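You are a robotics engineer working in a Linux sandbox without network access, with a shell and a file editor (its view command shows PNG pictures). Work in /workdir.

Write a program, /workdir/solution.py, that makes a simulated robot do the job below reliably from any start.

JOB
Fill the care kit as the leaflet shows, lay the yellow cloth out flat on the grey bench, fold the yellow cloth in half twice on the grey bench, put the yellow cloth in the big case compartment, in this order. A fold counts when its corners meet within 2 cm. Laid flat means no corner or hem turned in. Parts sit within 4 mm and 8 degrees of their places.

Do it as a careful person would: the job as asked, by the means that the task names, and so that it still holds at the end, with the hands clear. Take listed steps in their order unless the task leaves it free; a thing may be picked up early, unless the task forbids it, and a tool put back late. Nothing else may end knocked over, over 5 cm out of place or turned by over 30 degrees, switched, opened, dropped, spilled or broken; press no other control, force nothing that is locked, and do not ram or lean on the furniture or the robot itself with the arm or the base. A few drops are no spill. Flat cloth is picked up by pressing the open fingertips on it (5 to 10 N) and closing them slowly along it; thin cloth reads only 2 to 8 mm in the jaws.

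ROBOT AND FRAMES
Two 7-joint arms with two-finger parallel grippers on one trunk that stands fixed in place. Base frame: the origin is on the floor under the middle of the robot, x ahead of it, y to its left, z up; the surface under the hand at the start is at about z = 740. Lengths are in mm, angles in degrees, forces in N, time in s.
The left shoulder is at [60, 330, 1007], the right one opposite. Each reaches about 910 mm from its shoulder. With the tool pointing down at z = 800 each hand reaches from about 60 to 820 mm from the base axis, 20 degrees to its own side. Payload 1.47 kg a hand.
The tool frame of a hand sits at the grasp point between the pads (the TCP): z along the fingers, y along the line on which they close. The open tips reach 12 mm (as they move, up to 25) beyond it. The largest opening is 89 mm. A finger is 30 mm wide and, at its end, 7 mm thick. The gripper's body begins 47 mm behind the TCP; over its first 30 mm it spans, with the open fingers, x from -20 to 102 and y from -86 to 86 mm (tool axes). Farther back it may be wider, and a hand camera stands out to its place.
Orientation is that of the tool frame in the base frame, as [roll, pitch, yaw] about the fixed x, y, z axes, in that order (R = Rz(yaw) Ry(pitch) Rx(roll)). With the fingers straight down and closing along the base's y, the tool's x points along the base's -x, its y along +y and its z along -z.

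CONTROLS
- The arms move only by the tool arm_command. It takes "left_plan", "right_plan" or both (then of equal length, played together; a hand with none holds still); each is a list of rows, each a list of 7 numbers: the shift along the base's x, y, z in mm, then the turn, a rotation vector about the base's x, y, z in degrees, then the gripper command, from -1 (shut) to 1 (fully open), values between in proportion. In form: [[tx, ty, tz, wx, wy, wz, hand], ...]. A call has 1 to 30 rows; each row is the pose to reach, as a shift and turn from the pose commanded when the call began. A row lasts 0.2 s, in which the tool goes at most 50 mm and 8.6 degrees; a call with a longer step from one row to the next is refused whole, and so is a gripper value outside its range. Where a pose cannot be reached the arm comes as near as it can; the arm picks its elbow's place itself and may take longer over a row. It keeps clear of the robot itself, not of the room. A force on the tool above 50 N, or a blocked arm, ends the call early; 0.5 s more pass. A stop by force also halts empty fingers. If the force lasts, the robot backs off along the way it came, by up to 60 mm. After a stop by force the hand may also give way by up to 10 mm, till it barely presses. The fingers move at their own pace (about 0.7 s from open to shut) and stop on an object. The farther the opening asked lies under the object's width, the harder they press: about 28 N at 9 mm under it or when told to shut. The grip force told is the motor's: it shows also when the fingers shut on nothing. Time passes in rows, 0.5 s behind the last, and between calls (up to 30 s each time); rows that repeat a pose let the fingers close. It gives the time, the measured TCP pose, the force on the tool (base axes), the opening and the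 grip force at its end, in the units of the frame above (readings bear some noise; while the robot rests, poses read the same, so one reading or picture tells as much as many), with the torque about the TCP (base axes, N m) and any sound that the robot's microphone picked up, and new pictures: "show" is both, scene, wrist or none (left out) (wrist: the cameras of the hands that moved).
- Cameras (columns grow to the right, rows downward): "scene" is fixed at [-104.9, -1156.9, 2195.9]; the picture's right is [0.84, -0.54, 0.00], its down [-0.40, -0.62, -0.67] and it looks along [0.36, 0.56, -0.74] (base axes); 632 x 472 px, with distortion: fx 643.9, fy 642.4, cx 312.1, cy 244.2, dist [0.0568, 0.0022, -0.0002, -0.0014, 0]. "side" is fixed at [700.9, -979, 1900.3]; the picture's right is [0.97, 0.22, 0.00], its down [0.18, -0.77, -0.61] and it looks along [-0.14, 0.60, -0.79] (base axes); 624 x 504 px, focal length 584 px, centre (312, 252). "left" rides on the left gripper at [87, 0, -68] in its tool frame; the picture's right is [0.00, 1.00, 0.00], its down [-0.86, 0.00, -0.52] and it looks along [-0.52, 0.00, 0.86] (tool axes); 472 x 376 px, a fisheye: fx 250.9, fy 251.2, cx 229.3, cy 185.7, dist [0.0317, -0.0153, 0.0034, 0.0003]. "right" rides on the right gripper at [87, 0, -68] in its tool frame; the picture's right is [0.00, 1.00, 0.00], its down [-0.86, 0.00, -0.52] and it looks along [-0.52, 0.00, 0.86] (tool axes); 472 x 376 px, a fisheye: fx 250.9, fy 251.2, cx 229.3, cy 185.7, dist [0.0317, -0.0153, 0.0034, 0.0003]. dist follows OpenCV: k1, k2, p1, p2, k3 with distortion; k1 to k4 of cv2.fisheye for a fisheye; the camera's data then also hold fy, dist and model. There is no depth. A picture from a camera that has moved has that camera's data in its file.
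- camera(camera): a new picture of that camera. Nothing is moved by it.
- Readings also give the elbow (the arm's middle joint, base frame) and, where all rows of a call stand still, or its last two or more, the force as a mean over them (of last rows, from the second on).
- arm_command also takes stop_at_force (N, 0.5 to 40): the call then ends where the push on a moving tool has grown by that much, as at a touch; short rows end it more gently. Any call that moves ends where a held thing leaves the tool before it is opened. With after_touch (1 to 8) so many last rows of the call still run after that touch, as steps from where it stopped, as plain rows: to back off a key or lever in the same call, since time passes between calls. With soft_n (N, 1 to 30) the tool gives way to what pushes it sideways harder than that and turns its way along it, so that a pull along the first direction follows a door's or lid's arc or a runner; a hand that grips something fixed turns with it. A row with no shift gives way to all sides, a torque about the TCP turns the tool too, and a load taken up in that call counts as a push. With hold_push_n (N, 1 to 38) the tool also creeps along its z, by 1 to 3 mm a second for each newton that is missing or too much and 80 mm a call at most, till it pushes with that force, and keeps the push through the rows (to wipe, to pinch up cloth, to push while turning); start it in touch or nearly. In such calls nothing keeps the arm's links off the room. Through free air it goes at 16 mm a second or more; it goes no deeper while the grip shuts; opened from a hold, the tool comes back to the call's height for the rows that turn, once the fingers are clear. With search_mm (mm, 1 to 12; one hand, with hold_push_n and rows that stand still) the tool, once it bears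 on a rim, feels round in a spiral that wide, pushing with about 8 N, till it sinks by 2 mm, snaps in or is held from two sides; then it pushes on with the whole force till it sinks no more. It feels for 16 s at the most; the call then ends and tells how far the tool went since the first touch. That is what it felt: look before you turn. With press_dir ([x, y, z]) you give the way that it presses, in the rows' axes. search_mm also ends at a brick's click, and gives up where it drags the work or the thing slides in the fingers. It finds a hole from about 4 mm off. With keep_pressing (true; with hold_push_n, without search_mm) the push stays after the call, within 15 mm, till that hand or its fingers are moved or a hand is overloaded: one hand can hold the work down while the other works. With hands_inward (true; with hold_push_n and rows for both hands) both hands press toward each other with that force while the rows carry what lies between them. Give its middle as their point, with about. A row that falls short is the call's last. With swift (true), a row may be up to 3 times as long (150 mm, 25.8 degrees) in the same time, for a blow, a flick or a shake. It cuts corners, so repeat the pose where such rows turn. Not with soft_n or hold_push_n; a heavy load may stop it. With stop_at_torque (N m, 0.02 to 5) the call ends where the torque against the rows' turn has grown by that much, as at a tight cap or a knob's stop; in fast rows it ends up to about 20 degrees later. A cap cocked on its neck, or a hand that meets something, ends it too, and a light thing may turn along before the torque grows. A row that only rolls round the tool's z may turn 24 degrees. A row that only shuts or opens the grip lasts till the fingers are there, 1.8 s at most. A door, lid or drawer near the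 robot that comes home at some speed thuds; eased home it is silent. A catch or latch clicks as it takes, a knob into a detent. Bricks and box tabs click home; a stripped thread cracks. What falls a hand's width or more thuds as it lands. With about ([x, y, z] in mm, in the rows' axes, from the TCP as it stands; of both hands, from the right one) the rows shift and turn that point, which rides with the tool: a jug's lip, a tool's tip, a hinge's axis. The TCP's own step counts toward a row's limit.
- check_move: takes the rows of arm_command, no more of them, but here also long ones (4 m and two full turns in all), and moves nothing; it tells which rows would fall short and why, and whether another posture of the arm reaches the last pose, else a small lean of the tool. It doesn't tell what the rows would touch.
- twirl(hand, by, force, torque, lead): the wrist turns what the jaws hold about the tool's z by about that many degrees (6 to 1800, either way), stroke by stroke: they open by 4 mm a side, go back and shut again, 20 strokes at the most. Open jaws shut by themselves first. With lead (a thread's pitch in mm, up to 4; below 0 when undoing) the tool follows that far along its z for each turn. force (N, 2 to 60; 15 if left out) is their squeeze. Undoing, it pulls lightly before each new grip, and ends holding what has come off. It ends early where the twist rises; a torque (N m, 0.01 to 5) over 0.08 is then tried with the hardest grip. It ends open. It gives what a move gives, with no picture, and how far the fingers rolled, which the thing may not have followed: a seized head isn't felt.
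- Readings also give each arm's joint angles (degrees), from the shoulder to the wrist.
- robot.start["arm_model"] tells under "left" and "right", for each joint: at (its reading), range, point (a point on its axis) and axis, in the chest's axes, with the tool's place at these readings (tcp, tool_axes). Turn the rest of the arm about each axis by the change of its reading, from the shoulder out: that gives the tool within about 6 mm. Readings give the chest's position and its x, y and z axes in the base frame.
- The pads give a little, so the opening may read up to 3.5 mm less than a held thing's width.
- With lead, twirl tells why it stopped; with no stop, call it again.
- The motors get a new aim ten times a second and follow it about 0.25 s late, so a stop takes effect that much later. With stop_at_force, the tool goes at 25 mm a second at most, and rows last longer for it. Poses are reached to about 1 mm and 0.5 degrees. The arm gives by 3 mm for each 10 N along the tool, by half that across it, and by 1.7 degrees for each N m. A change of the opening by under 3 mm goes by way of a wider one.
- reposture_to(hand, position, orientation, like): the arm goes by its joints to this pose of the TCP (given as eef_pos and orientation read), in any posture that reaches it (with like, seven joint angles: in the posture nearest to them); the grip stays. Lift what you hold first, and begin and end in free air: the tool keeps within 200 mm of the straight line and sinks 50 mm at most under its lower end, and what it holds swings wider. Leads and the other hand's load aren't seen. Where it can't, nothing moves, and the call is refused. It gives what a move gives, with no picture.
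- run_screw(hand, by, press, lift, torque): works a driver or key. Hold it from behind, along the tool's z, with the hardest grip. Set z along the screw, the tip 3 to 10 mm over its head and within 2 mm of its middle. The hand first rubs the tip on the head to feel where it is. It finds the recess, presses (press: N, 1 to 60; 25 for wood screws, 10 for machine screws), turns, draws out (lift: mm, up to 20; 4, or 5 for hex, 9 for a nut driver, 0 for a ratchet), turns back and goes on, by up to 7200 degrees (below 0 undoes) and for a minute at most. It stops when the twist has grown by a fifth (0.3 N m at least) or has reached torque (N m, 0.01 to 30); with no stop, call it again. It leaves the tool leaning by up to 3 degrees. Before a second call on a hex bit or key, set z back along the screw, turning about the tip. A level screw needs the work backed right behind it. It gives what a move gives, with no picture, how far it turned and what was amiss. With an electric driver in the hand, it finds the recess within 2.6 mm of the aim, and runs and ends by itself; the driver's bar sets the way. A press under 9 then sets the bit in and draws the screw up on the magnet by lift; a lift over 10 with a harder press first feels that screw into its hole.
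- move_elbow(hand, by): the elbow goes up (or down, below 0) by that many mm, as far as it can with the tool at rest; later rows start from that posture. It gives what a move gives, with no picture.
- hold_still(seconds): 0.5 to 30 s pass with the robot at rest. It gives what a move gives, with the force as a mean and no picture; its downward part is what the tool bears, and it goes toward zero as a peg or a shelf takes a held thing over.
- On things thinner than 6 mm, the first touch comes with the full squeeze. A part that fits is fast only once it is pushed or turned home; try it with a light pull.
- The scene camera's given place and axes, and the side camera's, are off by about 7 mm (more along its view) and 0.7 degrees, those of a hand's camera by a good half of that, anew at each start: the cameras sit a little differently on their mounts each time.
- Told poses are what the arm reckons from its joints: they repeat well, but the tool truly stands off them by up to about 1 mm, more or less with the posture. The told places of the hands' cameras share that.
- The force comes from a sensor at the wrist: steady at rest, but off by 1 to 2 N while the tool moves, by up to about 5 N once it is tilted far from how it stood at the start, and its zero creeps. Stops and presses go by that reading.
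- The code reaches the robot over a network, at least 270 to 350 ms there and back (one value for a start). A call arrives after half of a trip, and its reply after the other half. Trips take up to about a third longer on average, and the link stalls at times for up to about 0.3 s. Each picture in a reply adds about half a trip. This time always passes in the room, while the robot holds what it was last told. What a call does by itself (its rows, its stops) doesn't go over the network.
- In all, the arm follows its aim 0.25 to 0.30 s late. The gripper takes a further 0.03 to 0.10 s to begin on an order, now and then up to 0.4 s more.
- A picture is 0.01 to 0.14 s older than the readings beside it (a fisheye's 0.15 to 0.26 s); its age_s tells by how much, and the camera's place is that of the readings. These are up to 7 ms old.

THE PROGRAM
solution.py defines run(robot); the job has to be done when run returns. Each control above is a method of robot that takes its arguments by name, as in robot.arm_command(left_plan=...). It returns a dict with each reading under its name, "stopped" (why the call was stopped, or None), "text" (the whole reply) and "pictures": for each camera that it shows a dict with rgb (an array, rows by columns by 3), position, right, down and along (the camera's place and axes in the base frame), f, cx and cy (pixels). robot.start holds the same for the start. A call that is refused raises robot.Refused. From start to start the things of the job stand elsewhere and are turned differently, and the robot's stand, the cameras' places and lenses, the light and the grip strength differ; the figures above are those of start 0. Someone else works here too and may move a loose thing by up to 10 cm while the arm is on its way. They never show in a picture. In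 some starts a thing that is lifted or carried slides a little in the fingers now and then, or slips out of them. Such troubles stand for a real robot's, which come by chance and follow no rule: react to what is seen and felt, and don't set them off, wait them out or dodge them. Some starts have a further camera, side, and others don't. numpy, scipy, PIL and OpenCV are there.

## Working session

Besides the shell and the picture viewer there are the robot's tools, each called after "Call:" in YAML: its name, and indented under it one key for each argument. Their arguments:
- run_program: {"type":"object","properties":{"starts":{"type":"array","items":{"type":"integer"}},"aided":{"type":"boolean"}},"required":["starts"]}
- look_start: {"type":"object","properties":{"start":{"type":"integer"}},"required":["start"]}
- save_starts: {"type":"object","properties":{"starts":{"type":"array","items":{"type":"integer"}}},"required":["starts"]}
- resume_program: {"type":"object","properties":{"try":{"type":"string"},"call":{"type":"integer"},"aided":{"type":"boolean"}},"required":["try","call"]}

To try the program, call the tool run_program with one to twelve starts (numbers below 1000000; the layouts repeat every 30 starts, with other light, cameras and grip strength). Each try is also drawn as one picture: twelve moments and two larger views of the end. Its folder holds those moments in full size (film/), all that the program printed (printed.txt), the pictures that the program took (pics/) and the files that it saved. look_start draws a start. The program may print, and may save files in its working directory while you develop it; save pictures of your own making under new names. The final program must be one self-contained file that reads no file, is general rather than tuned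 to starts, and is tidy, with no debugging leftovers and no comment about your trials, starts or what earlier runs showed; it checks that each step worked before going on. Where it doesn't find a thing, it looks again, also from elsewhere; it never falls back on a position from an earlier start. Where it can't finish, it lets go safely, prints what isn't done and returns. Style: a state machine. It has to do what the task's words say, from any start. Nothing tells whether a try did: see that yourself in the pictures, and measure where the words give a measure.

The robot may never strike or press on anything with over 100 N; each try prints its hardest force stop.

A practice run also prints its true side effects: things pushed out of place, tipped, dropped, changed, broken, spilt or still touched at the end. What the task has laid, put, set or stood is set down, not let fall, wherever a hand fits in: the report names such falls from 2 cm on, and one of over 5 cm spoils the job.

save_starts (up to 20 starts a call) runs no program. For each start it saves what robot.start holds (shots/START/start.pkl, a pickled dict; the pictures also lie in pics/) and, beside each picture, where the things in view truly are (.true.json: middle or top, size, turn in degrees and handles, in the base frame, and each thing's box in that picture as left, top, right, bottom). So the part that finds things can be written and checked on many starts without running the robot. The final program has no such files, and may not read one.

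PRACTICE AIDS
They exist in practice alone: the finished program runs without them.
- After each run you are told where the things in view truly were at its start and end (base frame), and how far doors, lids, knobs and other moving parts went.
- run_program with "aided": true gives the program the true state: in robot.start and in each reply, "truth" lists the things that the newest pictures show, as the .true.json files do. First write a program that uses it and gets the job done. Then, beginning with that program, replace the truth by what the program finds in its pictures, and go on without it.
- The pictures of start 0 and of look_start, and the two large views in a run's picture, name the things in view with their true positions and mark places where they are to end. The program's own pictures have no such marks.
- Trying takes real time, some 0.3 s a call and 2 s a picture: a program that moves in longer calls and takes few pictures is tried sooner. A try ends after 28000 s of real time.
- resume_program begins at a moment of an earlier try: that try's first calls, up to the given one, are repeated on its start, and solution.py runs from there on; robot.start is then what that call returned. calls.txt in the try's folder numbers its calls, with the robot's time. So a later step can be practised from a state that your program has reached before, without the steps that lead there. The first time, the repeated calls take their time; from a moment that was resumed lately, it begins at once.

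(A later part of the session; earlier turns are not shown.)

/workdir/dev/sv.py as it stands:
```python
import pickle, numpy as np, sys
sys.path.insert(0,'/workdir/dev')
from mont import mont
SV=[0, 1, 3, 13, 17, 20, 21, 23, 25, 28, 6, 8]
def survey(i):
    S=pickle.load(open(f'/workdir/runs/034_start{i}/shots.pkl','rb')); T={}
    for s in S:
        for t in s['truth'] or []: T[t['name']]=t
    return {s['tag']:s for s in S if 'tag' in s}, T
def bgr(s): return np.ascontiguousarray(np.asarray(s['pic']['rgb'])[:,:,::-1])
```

```bash
cd /workdir; cat src/g_worker.py src/h_kit.py src/z_run.py
```

```text
# -------------------------------------------------------------------- worker

def eye(target, yaw, height, slant):
    """The tool pose from which a hand's camera sees a target from that height, slanting along the yaw."""
    axes = down(yaw, toward(yaw) * (slant - 31))
    camera = vec(target) + vec(-toward(yaw) * height * np.tan(np.radians(slant - 8)), height)
    return Pose(camera - axes @ [87, 0, -68], axes)


def behind_tips(tips, opening=0.0):
    """The tool's pose that brings the fingertips to a pose."""
    return tips @ Pose([0, 0, -tip_reach(opening)])


PARKED = {"left": Pose([400, 330, 1050], down(270)), "right": Pose([400, -400, 1050], down(90))}


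class Worker:
    """What the robot knows of the bench, and the ways of looking and moving that all states share."""

    def __init__(self, robot):
        self.arms = Arms(robot)
        self.cameras = {hand: Camera() for hand in HANDS}
        self.case = self.board = self.leaflet = None
        self.furniture = Ground()
        self.loose = {}
        self.seated = []
        self.move = self.in_hand = self.carry_on = self.seat_in_case = None
        self.missed = False
        self.random = np.random.default_rng(0)

    def standing(self):
        """The parts that are not in a hand, with their poses."""
        return {**self.loose, **{part: self.case @ part.seat() for part in self.seated}}

    def room(self, hand="right", without=None):
        ground = self.furniture
        for part, pose in self.standing().items():
            if part is not without:
                ground = ground.with_points(pose(part.shell))
        return Room(ground, self.arms.model[hand])

    def view(self, hand):
        picture = self.arms.call("camera", camera=hand)["pictures"][hand]
        return View(picture, self.cameras[hand], self.arms.pose(hand), self.arms.opening(hand))

    def look(self, hand, poses):
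        """Views from those of the poses that the arm reaches."""
        views, room = [], self.room(hand)
        for pose in poses:
            if room.reaches(pose):
                self.travel(hand, pose, room)
                views.append(self.view(hand))
        return views

    def travel(self, hand, goal, room=None):
        """Goes to a pose, rising on the way as far as the hand and its load need to clear everything."""
        arms, ground = self.arms, (room or self.room(hand)).wide
        points = np.vstack(hand_points(arms.opening(hand), arms.asked[hand]))
        if self.in_hand and self.in_hand[0] == hand:
            points = np.vstack([points, self.in_hand[1](self.move.part.rims)])
        first = arms.present_pose(hand)
        change = arms.wound_pose(hand, *goal, first) - first
        count = int(max(norm(change[:3]) / 30, (abs(change[3]) + norm(change[4:])) / 7.5)) + 2
        poses = [Pose(pose[:3], down(pose[3], pose[4:])) for pose in np.linspace(first, first + change, count)]
        lack = np.array([14 - ground.clearance(pose(points)).min() for pose in poses])
        lifts = np.max(lack - 25 * np.maximum(abs(np.arange(count) - np.c_[:count]) - 1, 0), 1, initial=0)
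        arms.go(**{hand: [pose.raised(lift) for pose, lift in zip(poses, lifts)][int(lifts[0] == 0):] + [goal]}, wait=2)

    def feel_along(self, hand, goal, force=4.0, step=2.5):
        """Goes slowly to a pose, or till the hand meets something; returns how far it then is from it."""
        self.arms.move(**{hand: [goal]}, step=step, stop_at_force=force)
        return norm(self.arms.place(hand) - goal.place)

    def press(self, hands, force, opening, shifts=None, spin=0.0, pace=6.0):
        """Presses the fingertips down, and meanwhile brings them to an opening, shifts and spins them."""
        arms, plans = self.arms, {}
        shifts = shifts or {hand: np.zeros(2) for hand in hands}
        count = int(np.clip(max(max(norm(shifts[hand]) / pace, abs(opening - arms.asked[hand]) / 8) for hand in hands) + abs(spin) / 7, 2, 25))
        for hand in hands:
            first, plans[hand + "_plan"] = arms.asked[hand], []
            for f in np.clip(np.arange(-3, count + 2) / count, 0, 1):
                arms.asked[hand] = first + f * (opening - first)
                plans[hand + "_plan"].append([*map(float, vec(f * shifts[hand], 0, 0, 0, f * spin)), arms.grip_value(hand)])
        arms.call("arm_command", hold_push_n=force, **plans)

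    def back_off(self, hand, by):
        self.arms.go(**{hand: [self.arms.pose(hand) @ Pose([0, 0, -by])]}, step=20)

    def rise(self, hand, by):
        self.arms.go(**{hand: [self.arms.pose(hand).raised(by)]}, step=20)


# ------------------------------------------------------- states: the care kit

class KitStates(Worker):
    """Each state does one step, checks it and returns the next state."""
    FREE_SPOTS = [(80, -330), (-20, -280), (180, -350), (40, 270), (-40, 270), (140, 320)]
    HANDOVER = vec(430, 0, 930)

    def get_ready(self):
        self.arms.go(left=[(PARKED["left"].place, None)])
        for hand in HANDS:
            self.arms.reposture(hand, *PARKED[hand])
        return self.find_case

    def find_case(self):
        """Finds the case, then measures it from several sides, which also tells how the camera sits."""
        shape = Case(self.seated)
        for y in (-360, -120, -560, 100):
            views = self.look("right", [eye((470, y, 760), 90, 400, 20)])
            case, score = shape.seek(views, rectangle(150, 800, y - 350, y + 350, 765, 10), self.case)
            if score > 0.45:
                break
        else:
            raise Trouble("the case is not in sight")
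        yaw = bearing(case.axes[:, 0])
        views += self.look("right", [eye(case([0, -100, 0]), yaw + side, 230 if self.in_hand else 190, 25) for side in (90, 180, 270)])
        on_rim = near(case, [50, 50, 0.05], [0.03, 0.03, 20])
        case, _ = fit_to_edges(shape, case, views, on_rim, (14, 8), remount=True)
        for view in views:
            self.hide_parts(view, case)
        shape.open_pockets = [part for part in PARTS if part not in self.seated]
        case, share = fit_to_edges(shape, case, views, on_rim, (4, 2, 2), remount=True)
        if share < 0.45:
            raise Trouble("the case could not be measured")
        self.case = case
        self.board = self.board or self.case @ Pose([72, 0, -30])
        if self.leaflet:
            self.furniture = furnished(self.board, self.case, self.leaflet)
        return self.seat_part if self.in_hand else self.find_parts

    def hide_parts(self, view, case):
        for part in self.seated:
            view.hide((case @ part.seat())(part.rims[part.rims[:, 2] > 6 - part.half_height]))
        if self.in_hand:
            view.hide((view.hand_pose @ self.in_hand[1])(self.move.part.rims))

    def refit_case(self, views):
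        """Follows the case if it has shifted a little; False if the views do not show it near its place."""
        shape, views = Case(), [copy(view) for view in views]
        shape.open_pockets = [part for part in PARTS if part not in self.seated]
        for view in views:
            self.hide_parts(view, self.case)
        for reaches in ((6, 3, 2), (12, 6, 3, 2)) if views else ():
            case, share = fit_to_edges(shape, self.case, views, near(self.case, [4, 4, 0.05], [0.03, 0.03, 0.7]), reaches)
            if share > 0.4:
                self.case = case
                return True
        return False

    def find_parts(self):
        """Looks over the board for the parts that are not seated, and farther afield for any that is missing."""
        self.arms.asked["right"] = FULLY_OPEN
        wanted, found, views = [part for part in PARTS if part not in self.seated], {}, []
        for spots in ([(128, 110), (128, -110)], [(-70, 200), (-70, -220)], [(200, 280), (200, -300)]):
            targets = [self.board(vec(spot, 8)) for spot in spots]
            sights = [eye(target, 290, 290, 30) for target in targets] + [eye(target, 70, 290, 30) for target in targets[::-1]]
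            views += self.look("right", sights if self.arms.present_pose("right")[3] > 180 else sights[::-1])
            self.leaflet = self.leaflet or Leaflet().seek(views, self.board @ Pose([258, 0, -12]))[0]
            self.furniture = furnished(self.board, self.case, self.leaflet)
            points = self.board(np.mgrid[-220:380:7, -420:380:7, -4:80:12].reshape(3, -1).T)
            points = points[self.furniture.clearance(points) > 4]
            for part in wanted:
                if part not in found:
                    pose, trust = part.seek(views, points, self.furniture)
                    if trust > 0.48:
                        found[part] = part.settled(pose, self.furniture)
                    elif self.sits_right(part, views):
                        self.seated.append(part)
            self.loose, wanted = found, [part for part in wanted if part not in self.seated]
            if len(found) == len(wanted):
                break
        return self.choose_move

    def choose_move(self):
        """Plans for the next part of the leaflet: into its pocket if that can be done in one go,
        else to a better place or stance; if no grip fits, a neighbour is moved away."""
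        due = next((part for part in PARTS if part not in self.seated), None)
        if due is None:
            return self.check_kit
        if due not in self.loose:
            raise Trouble(f"the {due.name} is not in sight")
        room, pose = self.room(without=due), self.loose[due]
        move = plan_move(due, grips_on(due), pose, turned_ways(due, self.case @ due.seat()), room, 30)
        if move:
            self.move, self.seat_in_case, self.carry_on = move, self.case.inverse() @ move.goal, self.seat_part
            return self.take_part
        distances = {part: norm(other.place - pose.place) for part, other in self.loose.items()}
        for part in sorted(distances, key=distances.get):
            move, self.carry_on = self.plan_detour(part) if distances[part] < 130 else (None, None)
            if move:
                self.move = move
                return self.take_part
        return self.drag_part

    def drag_part(self):
        """Draws the part that is due, but that no grip fits, to where it has more room, under the shut fingertips."""
        part = next(part for part in PARTS if part not in self.seated)
        room, points = self.room(without=part), self.loose[part](part.rims)
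        around, top = room.ground.widened(30), vec(self.loose[part].place[:2], points[:, 2].max())
        shifts = [vec(60 * toward(angle), 0) for angle in self.random.uniform(0, 360, 24)]
        shifts = [shift for shift in shifts if room.ground.clearance(points + np.linspace(shift / 4, shift, 4)[:, None]).min() > -4]
        touches = [behind_tips(Pose(top, down(yaw))) for yaw in (180, 135, 225, 90, 270)]
        touches = [touch for touch in touches if room.reaches(touch) and room.snug.clearance(touch(hand_points(0)[1])).min() > 15]
        if not shifts or not touches:
            raise Trouble(f"no grip fits the {part.name}")
        shift = min(shifts, key=lambda shift: norm(top + shift - self.board.place) / 60 - around.clearance(points + shift).clip(max=0).mean())
        self.arms.asked["right"] = 0.0
        self.travel("right", touches[0].raised(25))
        if self.feel_along("right", touches[0].raised(-15), force=3) > 2:
            self.press(["right"], 4, 0, {"right": shift[:2]}, pace=4)
        self.rise("right", 90)
        return self.find_parts

    def free_stances(self, part, room, stances, spots=FREE_SPOTS):
        """The part with these axes on the free spots of the bench."""
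        places = [vec(self.board(vec(x - 72, y, 0))[:2], BENCH_Z) for x, y in spots]
        places = [place for place in places if room.ground.clearance(place + rectangle(-60, 60, -60, 60, 1, 6)).min() > 0]
        return [Pose(place - UP * (part.rims @ axes[2]).min(), axes) for place in places for axes in stances]

    def plan_detour(self, part):
        """A move that leaves a part upright on a free spot, or at least nearer to that, and the state that ends it."""
        room, pose = self.room(without=part), self.loose[part]
        upright = turn(np.outer(range(0, 360, 15), UP))
        if part.stretch and part.tilt(pose) > 55:
            rolls, roll = ((90, -90), -45) if part.tilt(pose) < 135 else ((180,), -135)
            goals = [Pose(self.HANDOVER, turn([0, 0, yaw]) @ turn([roll, 0, 0])) for yaw in (0, -30, 30)]
            goals = [way for goal in goals for way in turned_ways(part, goal)]
            return plan_move(part, end_grips_on(part, rolls), pose, goals, room, 55), self.hand_over
        lying = [axes @ turn([0, pitch, 0]) for axes in upright[::3] for pitch in (90, -90)]
        for stances in (upright, lying)[:1 if part.stretch else 2]:
            move = plan_move(part, grips_on(part, -1 if part.tilt(pose) > 130 else 1), pose, self.free_stances(part, room, stances), room, 75)
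            if move:
                return move, self.set_aside
        return None, None

    def take_part(self):
        """Checks from close by that the part is still there, grips it and lifts it."""
        arms, move, part = self.arms, self.move, self.move.part
        arms.asked["right"] = move.opening
        self.travel("right", backed_off(move.start @ move.grip, HOVER_Z))
        view = self.view("right")
        pose, share = fit_to_edges(part, move.start, [view], part.resting_doubt(move.start))
        if share < 0.42:
            raise Trouble(f"the {part.name} is no longer where it was seen")
        grasp = pose @ move.grip
        depth = tip_reach(move.opening) - move.grip.own(part.rims)[:, 2].min()
        arms.go(right=[backed_off(grasp, HOVER_Z - 15), grasp @ Pose([0, 0, -depth - 6])], step=20)
        if self.feel_along("right", grasp, step=4) > 4:
            raise Trouble(f"the fingers met something above the {part.name}")
        self.grip_part("right", pose)
        del self.loose[part]
        arms.go(right=[arms.pose("right").raised(8) @ Pose([0, 0, -25])], step=10)
        return self.carry_on

    def grip_part(self, hand, pose):
        """Shuts the fingers on the part at that pose, which brings it to their middle."""
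        part = self.move.part
        held = part.squeezed(self.arms.pose(hand).inverse() @ pose)
        self.arms.set_fingers({hand: 0})
        if not -8 < self.arms.opening(hand) - width_in(part, held.inverse()) < 3:
            raise Trouble(f"the fingers did not close on the {part.name}")
        self.in_hand = hand, held

    def see_load(self, view):
        """Measures how the part sits in the fingers, where it may have slid or swung."""
        (hand, held), part, tool = self.in_hand, self.move.part, view.hand_pose
        fits = []
        for sag, pitch, handicap in ((0, 0, 0), (4, 0, 0.1), (8, 0, 0.15), (13, 0, 0.2), (18, 0, 0.2), (3, 12, 0.15), (3, -12, 0.15)):
            start = (tool @ held.moved(vec(0, 0, 0, 0, pitch, 0))).raised(-sag)
            pose, share = fit_to_edges(part, start, [view], near(start, [3, 0.3, 2], [0.5, 6, 1], tool.axes))
            fits.append((share - handicap, pose))
        share, pose = max(fits, key=lambda fit: fit[0])
        if share > 0.3:
            self.in_hand = hand, tool.inverse() @ pose

    def holding(self, pose):
        """The tool's pose that gives the part in hand this pose."""
        return pose @ self.in_hand[1].inverse()

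    def seat_part(self):
        """Lines the part up over its pocket by sight, and feels it down to the pocket's floor."""
        arms, part = self.arms, self.move.part
        self.travel("right", self.holding(self.case @ self.seat_in_case).raised(36))
        view = self.view("right")
        self.see_load(view)
        if not self.refit_case([view]):
            self.rise("right", 50)
            return self.find_case
        home = self.holding(self.case @ self.seat_in_case)
        arms.go(right=[home.raised(30)], step=10, wait=1)
        self.feel_along("right", home.raised(-1.5))
        if self.missed and arms.place("right")[2] > home.place[2] + 7:
            arms.call("arm_command", right_plan=[[0] * 6 + [-1]] * 3, hold_push_n=6, search_mm=4, press_dir=[0, 0, -1])
        self.missed = arms.place("right")[2] > home.place[2] + 7
        if self.missed:
            self.rise("right", 15)
            return self.seat_part
        self.release("right")
        self.seated.append(part)
        if not self.sits_right(part, [self.view("right")]):
            return self.check_kit
        return self.choose_move

    def release(self, hand):
        part, held = self.move.part, self.in_hand[1]
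        pose = self.arms.pose(hand) @ held
        self.arms.set_fingers({hand: width_in(part, held.inverse()) + 7})
        self.in_hand = None
        self.rise(hand, 70)
        return pose

    def sits_right(self, part, views):
        seat = self.case @ part.seat()
        pose, share = fit_to_edges(part, seat, views, near(seat, 1.5, 2))
        return share > 0.38 and norm(pose.place - seat.place) < 5.5 and part.tilt(pose) < 7

    def put_down(self, hand, goal):
        """Lowers the part in hand till it stands, and lets go of it."""
        self.travel(hand, self.holding(goal).raised(30))
        if hand == "right":
            self.see_load(self.view(hand))
        self.arms.go(**{hand: [self.holding(goal).raised(24)]}, step=10)
        self.feel_along(hand, self.holding(goal).raised(-8))
        self.loose[self.move.part] = self.move.part.settled(self.release(hand), self.furniture)

    def set_aside(self):
        self.put_down("right", self.move.goal)
        return self.choose_move

    def hand_over(self):
        """Passes the brush to the left hand, which sets it down a quarter turn nearer to upright."""
        arms, part = self.arms, self.move.part
        self.travel("right", self.holding(self.move.goal))
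        self.see_load(self.view("right"))
        right = arms.pose("right")
        pose = right @ self.in_hand[1]
        length = pose.axes[:, 0] * np.sign(pose.axes[0, 0])
        fingers = max(np.vstack([pose.axes.T[1:], -pose.axes.T[1:]]), key=lambda side: side @ [0, -1, -1])
        end = pose.place - length * END_GRIP * np.sign((right.place - pose.place) @ length)
        left = Pose(end - 21 * fingers, np.c_[length, np.cross(fingers, length), fingers])
        held, room = left.inverse() @ pose, self.room("left")
        stances = [down(yaw) @ held.axes for yaw in (225, 270)]
        goals = self.free_stances(part, room, stances, [spot for spot in self.FREE_SPOTS if spot[1] > 0])
        goals = [goal for goal in goals if room.reaches(goal @ held.inverse())]
        arms.asked["left"] = width_in(part, held.inverse()) + 16
        if not goals or gap_between(left, arms.asked["left"], right, arms.opening("right")) < 1:
            raise Trouble("there is no room to pass the brush over")
        self.travel("left", left @ Pose([0, 0, -110]))
        arms.go(left=[left @ Pose([0, 0, -28])], step=20)
        if self.feel_along("left", left, step=4) > 4:
            self.back_off("left", 100)
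            raise Trouble("the left hand met something at the brush")
        self.grip_part("left", pose)
        self.move.start = goals[0]
        arms.set_fingers({"right": arms.opening("right") + 14})
        self.back_off("right", 100)
        self.travel("right", PARKED["right"])
        self.put_down("left", goals[0])
        self.travel("left", PARKED["left"])
        return self.choose_move

    def view_case(self, *sides):
        """The right camera's views of the foam, slanting along these bearings in the case's axes."""
        self.arms.asked["right"] = FULLY_OPEN
        return self.look("right", [eye(self.case([0, -100, 0]), bearing(self.case.axes[:, 0]) + side, 220, 25) for side in sides])

    def check_kit(self):
        """Looks into the case from two sides; a part that does not sit in its pocket is looked for again."""
        views = self.view_case(90, 180)
        if not self.refit_case(views):
            return self.find_case
        count, self.seated = len(self.seated), [part for part in self.seated if self.sits_right(part, views)]
        if len(self.seated) < count:
            return self.find_case
        return self.choose_move if count < len(PARTS) else self.measure_bench

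    def recover_kit(self):
        """Puts back what is still held, brings the hands clear and looks anew."""
        arms = self.arms
        if self.in_hand and arms.opening(self.in_hand[0]) > 8:
            self.put_down(self.in_hand[0], self.move.start)
        self.in_hand = None
        for hand in HANDS:
            if arms.place(hand)[2] < HOVER_Z - 10:
                arms.set_fingers({hand: max(self.move.opening, arms.opening(hand))})
                arms.go(**{hand: [backed_off(arms.pose(hand), HOVER_Z)]}, step=20)
        for hand in HANDS:
            if norm(arms.place(hand) - PARKED[hand].place) > 20:
                arms.move(**{hand: [arms.pose(hand).raised(max(BENCH_Z + 220 - arms.place(hand)[2], 0))]})
                arms.reposture(hand, *PARKED[hand])
        return self.find_case if self.case else self.get_ready


# ------------------------------------------------------------ the state machine

def run(robot):
    job = ClothStates(robot)
    state, visits, troubles = job.get_ready, Counter(), Counter()
    while state and visits[state.__name__] < 40 and max(troubles.values(), default=0) < 8:
        visits[state.__name__] += 1
        try:
            state = state()
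        except (Trouble, ValueError, cv2.error) as trouble:
            print(f"{state.__name__}: {trouble}")
            troubles[str(trouble)] += 1
            state = job.recover
    job.finish()
```

```bash
cd /workdir; sed -n 275,312p src/i_cloth.py; cat src/e_grips.py
```

```text
            return self.sweep_corner
        if turned_in and self.scrapes < 5:
            return self.scrape_corner
        if self.was_flat or (cloth.is_taut() and self.relays > 5):
            return self.fold_once
        self.sights.append(cloth)
        gains = len(self.sights) < 3 or cloth.cover > self.sights[-3].cover + 0.02 or (len(self.sights) < 5 and cloth.cover > 0.93)
        if cloth.is_spread() and gains and sum(sight.is_taut() for sight in self.sights) < 2:
            return self.smooth_cloth
        self.relays += cloth.is_taut()
        return self.choose_corners

    def choose_corners(self):
        """Picks the two tips that are most like the ends of one hem, and a way to get both in hand."""
        doubt = {tip: self.random.uniform(0.9, 1) * 0.7 ** sum(norm(place - tip.place[:2]) < 60 for place in self.tried)
                 for tip in self.cloth.tips}
        hems = sorted(((worth * doubt[a] * doubt[b], a, b, behind) for worth, a, b, behind in self.cloth.hems()), key=lambda hem: -hem[0])
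        plans = [(0.004, None, self.gather_cloth)]
        for worth, left, right, behind in hems[:4]:
            plans.append((worth, self.plan_pair({"left": (left, int(not behind)), "right": (right, int(behind))}), self.lay_out))
            fetch = (self.plan_fetch(right, self.zone - [max(left.place[0] - 680, 0), 130]) or self.plan_fetch(left, self.zone + [40, 130]))
            plans.append((worth * (0.6 if self.cloth.cover < 0.65 else 0.2), fetch, self.fetch_corner))
        _, self.plan, state = max(plans[:1] + [plan for plan in plans if plan[1]], key=lambda plan: plan[0])
        return state

    def plan_pair(self, ends):
        """Where both hands can pinch the ends of a hem, the way on which they then come abreast, their yaws there,
        and the direction along x in which they lead the cloth."""
        for pair in product(*(self.ways_onto(hand, *tip.pinch_place(hem), PINCH) for hand, (tip, hem) in ends.items())):
            spots = dict(zip(HANDS, pair))
            yaws = {hand: yaw_and_lean(spots[hand].axes)[0] - bearing(tip.sides[hem]) - 90 * SIDE_OF[hand] for hand, (tip, hem) in ends.items()}
            way = wheeled({hand: behind_tips(spots[hand]).raised(70) for hand in HANDS}, vec(430, self.zone[1], BENCH_Z + 110), yaws)
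            if self.fit_together(spots, PINCH) and self.can_go(way):
                return spots, way, yaws, 1 if ends["right"][1] else -1
        return None

    def plan_fetch(self, tip, aim):
        """Where the left hand can pinch a tip, and the shift that brings that to an aim."""


# --------------------------------------------------------------------- grips

END_GRIP = 28.0


def hand_points(*openings):
    """Points all over a hand at these openings, in its tool axes: those of the fingers, and the others."""
    fingers = surface([box for opening in openings for box in hand_boxes(opening)[:4]], 8)
    return fingers, surface(hand_boxes(max(openings))[4:], 22)


def gap_between(one, one_opening, other, other_opening):
    """How far apart two hands are at these poses."""
    points = other.own(one(np.vstack(hand_points(one_opening))))[:, None]
    low, high = hand_boxes(other_opening).transpose(1, 0, 2)
    return outside_by(np.maximum(low - points, points - high)).min()


class Room:
    """Tells where a hand fits in among the things on the bench, and where its arm reaches."""

    def __init__(self, ground, model):
        self.ground, self.model = ground, model
        self.tight, self.snug, self.wide = (ground.widened(by) for by in (2, 6, 12))

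    def cost(self, places, axes, openings, steepest):
        """What speaks against each of many tool poses; infinite where one is impossible."""
        tilt = angle_between(axes[:, :, 2], -UP)
        wrist = places - 247 * axes[:, :, 2] - self.model.shoulder
        twist = abs(wrap(bearing(-axes[:, :, 0].T) - bearing(wrist.T)))
        cost = 2.5 * (tilt / steepest) ** 2 + np.maximum(norm(wrist) - 660, 0) / 30 + np.maximum(70 - twist, 0) / 60
        outward = np.sum(axes[:, :2, 2] * unit(wrist[:, :2]), -1)
        cost += 4 * np.maximum(outward - 0.45, 0)
        cost[(tilt > steepest + 0.5) | (norm(wrist) > 715) | (outward > 0.72)] = np.inf
        left = np.isfinite(cost)
        fingers, others = (points @ axes[left].transpose(0, 2, 1) + places[left, None] for points in hand_points(*openings))
        on_the_way = others - 45 * axes[left, None, :, 2]
        for ground, points, least, penalty in ((self.tight, fingers, 1.0, np.inf), (self.snug, fingers, 1.0, 1.0),
                                               (self.wide, fingers, 1.0, 0.3), (self.wide, fingers, 3.0, 0.3),
                                               (self.snug, others, 4.0, np.inf), (self.wide, others, 10.0, 0.7),
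                                               (self.snug, on_the_way, 4.0, np.inf)):
            cost[left] += np.where(ground.clearance(points).min(1, initial=np.inf) < least, penalty, 0)
        return cost

    def reaches(self, pose):
        """Whether the arm can take that pose, with its links clear of everything."""
        links = self.model.links(*pose)
        return links is not None and self.wide.clearance(links[:, None] + 50 * np.vstack([np.eye(3), -np.eye(3)])).min() > 10


def grips_on(part, side=1):
    """Ways to hold a part across its width, from its top's side (1) or its bottom's (-1):
    the tool's pose in the part's frame, and what speaks against it."""
    radii, heights = part.profile[1:-1].T
    widest = [z for z in np.arange(heights[0], heights[-1]) if np.interp(z, heights, radii) > part.radius - 1.2]
    tip, grips = tip_reach(2 * part.radius), []
    for pitch, rise, depth, slide in product(range(-90, 91, 15), (4, 14, 19, 28), (1, 8), (0, -22, 22) if part.stretch else (0,)):
        axes = turn([0, pitch, 0]) @ down(0)
        fingertips = vec(slide + depth * axes[0, 2], 0, rise + 15 * abs(axes[0, 2]) - part.half_height)
        grip = Pose(axes=np.diag([1, side, side])) @ Pose(fingertips - tip * axes[:, 2], axes)
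        line = grip.own([[slide, 0, z] for z in widest])
        contact = np.sum((abs(line[:, 0]) < 15) & (line[:, 2] < tip) & (line[:, 2] > tip - 35))
        if contact >= 8 and grip.own(part.rims)[:, 2].min() > -41 and (pitch or depth == 1):
            grips.append((grip, max(20 - contact, 0) / 10 + abs(slide) / 30 + (pitch != 0) * (8 - depth) / 14))
    return grips


def end_grips_on(part, rolls):
    """Ways to hold a long part near one end, from the sides that these turns about its length bring up."""
    grips = []
    for roll, askew, pitch, slide in product(rolls, (0, -14, 14), (0, 15, 30), (-END_GRIP, END_GRIP)):
        axes = turn([roll + askew, 0, 0]) @ turn([0, pitch * np.sign(slide), 0]) @ down(0)
        grips.append((Pose(vec(slide, 0, 0) - 21 * axes[:, 2], axes), pitch / 30 + abs(askew) / 6))
    return grips


def width_in(part, grip):
    return np.ptp(grip.own(part.rims)[:, 1])


def turned_ways(part, pose):
    """The poses that cannot be told from this one, as the part is round or alike at both ends."""
    if not part.stretch:
        pose = pose @ level_pose(0, 0, 0, bearing(pose.axes[2]))
    return [pose @ level_pose(0, 0, 0, spin) for spin in range(0, 360, 180 if part.stretch else 15)]


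def backed_off(pose, height):
    """The pose from which a hand comes in along its fingers, with its TCP at least at that height."""
    return pose @ Pose([0, 0, min((height - pose.place[2]) / pose.axes[2, 2], -65)])


@dataclass
class Move:
    """A plan to take a part from where it is to a goal."""
    part: Part
    grip: Pose
    opening: float
    start: Pose
    goal: Pose


def plan_move(part, grips, pose, goals, room, steepest):
    """The best Move of a part to any of the goals, with the tool leaning there by no more than steepest;
    None if there is none."""
    if not goals:
        return None
    starts, width = turned_ways(part, pose), width_in(part, grips[0][0])
    openings = (width + 14, width + 7)

    def costs(poses, opening, limit):
        places = np.stack([pose([grip.place for grip, _ in grips]) for pose in poses], 1).reshape(-1, 3)
        axes = np.stack([pose.axes @ [grip.axes for grip, _ in grips] for pose in poses], 1).reshape(-1, 3, 3)
        return room.cost(places, axes, (opening, width), limit).reshape(len(grips), -1)

    taking = np.stack([costs(starts, openings[0], 48), costs(starts, openings[1], 48) + 1], -1)
    if np.isinf(taking).all():
        return None
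    leaving = costs(goals, openings[1], steepest) + np.c_[[cost for _, cost in grips]]
    for _ in range(120):
        k = np.argmin(taking.min((1, 2)) + leaving.min(1))
        (start, opening), goal = divmod(np.argmin(taking[k]), 2), np.argmin(leaving[k])
        take, leave = starts[start] @ grips[k][0], goals[goal] @ grips[k][0]
        if not np.isfinite(taking[k, start, opening] + leaving[k, goal]):
            break
        alike = [np.allclose(grip.axes, grips[k][0].axes) for grip, _ in grips]
        if not (room.reaches(take) and room.reaches(backed_off(take, HOVER_Z))):
            taking[alike, start] = np.inf
        elif not (room.reaches(leave) and room.reaches(leave.raised(70))):
            leaving[alike, goal] = np.inf
        else:
            return Move(part, grips[k][0], openings[opening], starts[start], goals[goal])
    return None
```

```bash
cd /workdir; cat src/f_cloth.py; cat dev/t21.py; cat dev/env.py; cat mk
```

```text
# --------------------------------------------------------------------- cloth

SIDE = 312.0
TURNED_IN = 10.5


def cross(a, b):
    return a[..., 0] * b[..., 1] - a[..., 1] * b[..., 0]


def left_of(direction):
    return vec(-direction[1], direction[0])


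def fit_line(points):
    """A point on the line that fits these points best, and its direction, from the first toward the last."""
    x, y, *middle = cv2.fitLine(np.float32(points), cv2.DIST_HUBER, 0.8, 0.01, 0.01).ravel()
    return vec(middle), vec(x, y) * np.sign(vec(x, y) @ (points[-1] - points[0]) + 1e-9)


def meeting(one, other):
    """Where two lines meet."""
    return one[0] + one[1] * cross(other[0] - one[0], other[1]) / (cross(one[1], other[1]) + 1e-9)


@dataclass(eq=False)
class Tip:
    """A pointed place of the cloth's outline: the directions in which the outline runs back and on from it, how far
    it runs straight those ways, how far along the outline it lies, and its score for being like a bare corner."""
    place: np.ndarray
    sides: np.ndarray
    runs: np.ndarray
    along: int
    score: float

    @property
    def merit(self):
        return 1 / (1 + np.exp(-self.score))

    @property
    def outward(self):
        return -unit(self.sides.sum(0))

    def pinch_place(self, hem):
        """Where fingers take this tip, and the direction of the pleat that they raise there. One ply buckles
        readily only along its weave, so the pleat runs along a side; a narrow tip has more plies and is straddled."""
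        along, other = self.sides[hem], self.sides[1 - hem]
        if along @ other > 0.4:
            return self.place[:2] - 24 * self.outward, -self.outward
        return self.place[:2] + (31 * other + 16 * along) / abs(cross(along, other)), along


class Outline:
    """The cloth's outline in one view, cast on a level: points 1 mm apart that run anticlockwise."""

    def __init__(self, view, z, region):
        self.view, self.eye, self.z, self.area = view, view.pose().place, z, 0.0
        yellow = cv2.resize(view.share_of("yellow", 25) * view.clear, None, fx=3, fy=3, interpolation=cv2.INTER_CUBIC)
        yellow = cv2.morphologyEx(np.uint8(yellow > 0.5), cv2.MORPH_OPEN, np.ones((4, 4), np.uint8))
        for contour in cv2.findContours(yellow, cv2.RETR_EXTERNAL, cv2.CHAIN_APPROX_NONE)[0]:
            points = view.on_level((contour[:, 0] - 1) / 3, z)[:, :2]
            area = cv2.contourArea(np.float32(points), True)
            if abs(area) > max(self.area, 4000) and region(points.mean(0)):
                self.area, self.points = abs(area), points[::int(np.sign(area))]
        if self.area:
            points = ndimage.gaussian_filter1d(self.points, 2, axis=0, mode="wrap")
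            along = vec(0, np.cumsum(norm(np.diff(points, axis=0))))
            self.points = np.c_[tuple(np.interp(np.arange(along[-1]), along, column) for column in points.T)]
            margin = cv2.erode(view.clear, np.ones((7, 7)), borderValue=0)
            self.seen = sample(margin, view.project(np.insert(self.points, 2, z, axis=1))) > 0.99

    def shading(self, place, sides):
        """How unevenly the cloth is lit in the angle between two sides, as it is where it is creased."""
        pixels = self.view.project(np.insert(place + np.mgrid[5:26:2, 5:26:2].reshape(2, -1).T @ sides, 2, self.z, axis=1))
        light = sample(self.view.hsv, pixels)[:, 2]
        return np.clip(light.std() / light.mean(), 0.01, 0.3)

    def tips(self):
        """The outline's pointed places, scored by their angle, their sharpness and their smoothness."""
        back, ahead = (np.roll(self.points, -15 * way, 0) - np.roll(self.points, -3 * way, 0) for way in (-1, 1))
        angles = np.degrees(np.arctan2(cross(ahead, back), np.sum(ahead * back, -1))) % 360
        angles += 4 * norm(np.roll(self.points, 3, 0) - np.roll(self.points, -3, 0))
        found = []
        for k in np.flatnonzero((angles == ndimage.minimum_filter1d(angles, 25, mode="wrap")) & (angles < 175)):
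            steps = [(k + way * np.arange(4, 70)) % len(self.points) for way in (-1, 1)]
            lines = [fit_line(self.points[side[:17]]) for side in steps]
            place, sides = meeting(*lines), np.array([direction for _, direction in lines])
            angle = angle_between(*sides)
            blunt = norm(self.points - place).min() * np.tan(np.radians(angle / 2))
            if blunt < 14 and angle > 25 and self.seen[np.hstack(steps)[np.r_[:10, 66:76]]].all():
                runs = [np.argmax(vec(abs(cross(self.points[side] - point, direction)) > 1.2 + np.arange(66) / 20, 1))
                        for side, (point, direction) in zip(steps, lines)]
                score = np.interp(angle, [60, 80, 90, 170], [0.7, 0, 0, -7]) - 0.55 * blunt - np.log(2.5 * self.shading(place, sides))
                found.append(Tip(place, sides, vec(runs), k, score))
        return found


class Cloth:
    """The cloth as two views show it."""

    def __init__(self, one, other):
        self.z, self.cover = one.z, min(one.area, other.area) / SIDE ** 2
        self.points = np.vstack([outline.points[outline.seen] for outline in (one, other)])
        self.middle = np.vstack([one.points, other.points]).mean(0)
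        self.girth, self.whole = len(one.points), min(one.seen.mean(), other.seen.mean()) > 0.93
        self.fit_sides()
        self.tips = sorted(self.matched_tips(one, other), key=lambda tip: -tip.merit)
        self.heights = np.array([max((tip.place[2] - self.z for tip in self.tips if norm(tip.place[:2] - corner) < 25), default=0)
                                 for corner in self.corners])

    def matched_tips(self, one, other):
        """The tips that both views show. Their parallax gives their height; a raised one is seldom a corner."""
        others, base = other.tips(), other.eye[:2] - one.eye[:2]
        for tip in one.tips():
            for twin in others:
                shift = tip.place - twin.place
                parallax = shift @ unit(base)
                if abs(cross(unit(base), shift)) < 7 and -7 < parallax < 45 and tip.outward @ twin.outward > 0.8:
                    share = max(parallax, 0) / (norm(base) + parallax)
                    place = vec(tip.place, self.z) + share * (one.eye - vec(tip.place, self.z))
                    score = (tip.score + twin.score) / 2 - 0.24 * np.clip(parallax, -1, 8)
                    yield Tip(place, unit(tip.sides + twin.sides), tip.runs + twin.runs, tip.along, score)
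                    break

    def fit_sides(self):
        """Fits four straight sides to the outline. They give corners (anticlockwise) and lengths; clips tell how far
        the outline stays short of each corner, and ragged how far it strays from the sides elsewhere."""
        self.corners = np.float64(cv2.boxPoints(cv2.minAreaRect(np.float32(self.points))))
        for reach in (25, 10, 5):
            sides, lines = np.roll(self.corners, -1, 0) - self.corners, []
            for corner, side in zip(self.corners, sides):
                along = (self.points - corner) @ side / (side @ side)
                close = (abs(cross(unit(side), self.points - corner)) < reach) & (abs(along - 0.5) < 0.46)
                lines.append(fit_line(self.points[close]) if close.sum() > 40 else (corner, unit(side)))
            self.corners = np.array([meeting(lines[k - 1], lines[k]) for k in range(4)])
        self.lengths = norm(np.roll(self.corners, -1, 0) - self.corners)
        apart = norm(self.points[:, None] - self.corners)
        self.clips = apart.min(0)
        elsewhere = self.points[(apart > 1.5 * self.clips + 8).all(1)]
        self.ragged = np.min([abs(cross(direction, elsewhere - point)) for point, direction in lines], 0).max(initial=0)

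    def frame(self, direction):
        """The middle of the four corners, the axis between two sides that runs nearest to a direction,
        and the cloth's length along that axis and across it."""
        halves = (self.corners + np.roll(self.corners, -1, 0)) / 2
        axes = halves - np.roll(halves, 2, 0)
        k = np.argmax(unit(axes) @ direction)
        return self.corners.mean(0), unit(axes[k]), norm(axes[k]), norm(axes[k - 1])

    def long_way(self, direction):
        """The direction of the longest side, the way round that is nearer to the given one."""
        side = unit(np.roll(self.corners, -1, 0) - self.corners)[np.argmax(self.lengths)]
        return side * np.sign(side @ direction)

    def strays_from(self, outline):
        """How far another outline runs from this one."""
        if not outline.area or not outline.seen.any():
            return np.inf
        return np.median(norm(outline.points[outline.seen][::5, None] - self.points).min(1))

    def is_taut(self, slack=11):
        """Whether the four sides have their full length and stand square."""
        askew = np.ptp(norm(self.corners[:2] - self.corners[2:]))
        return self.lengths.min() > SIDE - slack and askew < 9 + slack and self.cover > 0.88 and self.clips.max() < 60

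    def lies_flat(self):
        return self.is_taut() and self.ragged < 6.5 and self.clips.max() < TURNED_IN

    def is_curled(self):
        return self.clips.max() > 8 or self.heights.max() > 6

    def worst_corner(self):
        """The corner that is most turned in, or else up: where it belongs, the way out of it, and how far short it is."""
        k = np.argmax(self.clips if self.clips.max() > TURNED_IN else np.maximum(self.clips - 2, self.heights))
        return self.corners[k], unit(self.corners[k] - self.corners.mean(0)), self.clips[k]

    def measures(self, length, width, unseen=0.0):
        """Whether the outline is that of a neat fold of this size, of which so much may hang out of sight."""
        over = np.sort(self.lengths) - [width, width, length, length]
        return -16 - unseen < over.min() and over.max() < 12 and max(self.ragged, self.clips.max() - 4) < 13 + unseen / 5

    def is_spread(self):
        """Whether the outline is that of the whole square, short only by what wrinkles take up."""
        diagonals = norm(self.corners[:2] - self.corners[2:])
        return self.cover > 0.74 and 245 < self.lengths.min() and self.lengths.max() < SIDE + 20 and np.ptp(diagonals) < 70

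    def outermost(self):
        """The points of the outline that lie farthest out toward the four corners."""
        return self.points[np.argmax(self.points @ (self.corners - self.corners.mean(0)).T, 0)]

    def hems(self):
        """Pairs of tips that may be the ends of one hem, for the left and the right hand: what each is worth,
        and whether the cloth lies on the robot's side of the hem."""
        for left, right in permutations(self.tips[:6], 2):
            span, way = (left.place - right.place)[:2], wrap(left.along - right.along, self.girth)
            if 80 < norm(span) < SIDE + 25 and unit(span)[1] > -0.1:
                likely = np.interp(abs(way), [70, 110, 290, 335, 365], [0.1, 1, 1, 0.6, 0.1]) * np.interp(norm(span), [316, 326], [1, 0.1])
                yield left.merit * right.merit * likely * (0.7 + 0.3 * unit(span)[1]), left, right, way > 0


def bench_end(view, start, outward):
    """How far the bench goes on from a place along a direction; None if the view shows no edge there."""
    points = start + np.arange(400.0)[:, None, None] * outward + np.c_[-90:91:6] * left_of(outward)
    pixels = view.project(np.insert(points, 2, BENCH_Z, axis=2))
    bare = sample(cv2.erode(view.clear * (view.share_of("yellow") < 0.1), np.ones((13, 13))), pixels) > 0.99
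    change = norm(ndimage.gaussian_filter1d(sample(view.rgb, pixels), 2, axis=0, order=1))
    steps = np.ma.median(np.ma.array(change, mask=~bare), axis=1).filled(0) * (bare.sum(1) > 6)
    peaks = np.flatnonzero((steps == ndimage.maximum_filter1d(steps, 11)) & (steps > 11))
    return next((k - 3.0 for k in peaks if 5 < k < 395), None)
exec(open('/workdir/dev/env.py').read())
S = pickle.load(open('/workdir/runs/050_start60/shots.pkl','rb')); cam=Camera()
V=[view_of(s,cam) for s in S[4:12]]
C=level_pose(343,-400,782,0); B=C@Pose([72,0,-30]); L=Leaflet().seek(V[4:8],B@Pose([258,0,-12]))[0]; print(L.place,bearing(L.axes[:,0]))
G=furnished(B,C,L); p=PARTS[3]; P=Pose([668.1,-360.3,753.4],turn([0,0,86])@turn([83,0,0])); print(G.clearance(P(p.rims)).min())
for s in ([-15,0],[-30,0],[-45,0],[-60,0]): print(s,G.clearance(P(p.rims)+vec(s,0)).min())
import sys, glob, os
sys.path.insert(0,'/workdir/dev')
for f in sorted(glob.glob('/workdir/src/*.py')): exec(compile(open(f).read(), f, 'exec'))
from sv import *
np.set_printoptions(precision=2, suppress=True, linewidth=200)
def view_of(s, cam):
    r = s['readings']; h = s['name']
    return View(s['pic'], cam, Pose(r[h + '_eef_pos'], Rotation.from_euler('xyz', r[h + '_orientation'], degrees=True).as_matrix()), r[h + '_width'])
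def case_of(T):
    b = T['big case compartment']['top']; return level_pose(b[0], b[1] - 63, 782, 0)
def draw(im, px, col=(0, 255, 0), k=1):
    for p in np.reshape(px, (-1, 2)): cv2.circle(im, (int((p[0] + .5) * k * 16 - 8), int((p[1] + .5) * k * 16 - 8)), 10, col, -1, cv2.LINE_AA, 4)
def true_pose(t):
    return Pose(t['centre'], turn([0, 0, t['yaw']])) if t['tilt'] == 0 else None
def crop(v, c, half=48, n=300, pts=None):
    eye = v.pose().place; d = unit(c - eye); r = unit(np.cross(d, UP)); u = np.cross(r, d)
    g = np.linspace(-half, half, n); P = c + g[None, :, None] * r - g[:, None, None] * u
    im = np.clip(sample(v.rgb, v.project(P)), 0, 255).astype(np.uint8)[:, :, ::-1].copy()
    if pts is not None:
        q = pts - eye; q = q * (norm(c - eye) / (q @ d))[:, None] + eye - c
        draw(im, (np.stack([q @ r, -q @ u], 1) + half) / (2 * half) * (n - 1))
    return im
def level(z): return lambda p: vec((p.place[2] - z) / 0.05, p.axes[:2, 2] / 0.0005)
def calibrated(i, tags=('c0', 'c1', 'c2', 'first', 'p0', 'p2')):
    S, T = survey(i); cam = Camera(); view_of(S['first'], cam); case = Case(); C = case_of(T)
    V = [view_of(S[t], cam) for t in tags]
    C, q = fit_to_edges(case, C, V, level(782), (14, 8), True); case.open_pockets = PARTS
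    C, q = fit_to_edges(case, C, V, level(782), (4, 2, 2), True)
    return S, T, cam, C, q
def shots_of(run):
    S = pickle.load(open(f'/workdir/runs/{run}/shots.pkl', 'rb')); cams = {h: Camera() for h in HANDS}
    return S, cams
def grid(ims, n=4):
    h = max(i.shape[0] for i in ims); w = max(i.shape[1] for i in ims)
    ims = [np.pad(i, ((0, h - i.shape[0]), (0, w - i.shape[1]), (0, 0))) for i in ims]; ims += [ims[0] * 0] * (-len(ims) % n)
    cv2.imwrite('/workdir/v/a.png', np.vstack([np.hstack(ims[k:k + n]) for k in range(0, len(ims), n)]))
def shot_after(run, pattern, nth=0, back=True):
    """number of the last shot taken before the nth log line with that pattern"""
    import re
    last, hits = None, []
    for l in open(f'/workdir/runs/{run}/log.txt'):
        m = re.search(r'shot(\d+)', l)
        if m: last = int(m.group(1))
        if re.search(pattern, l): hits.append(last)
    return hits[nth]
#!/bin/sh
# ./mk [dev files to insert before the run loop]
extra=""; for n in "$@"; do extra="$extra dev/$n.py"; done
cat src/[a-y]_*.py dev/log.py $extra src/z_run.py dev/spy.py > solution.py
```

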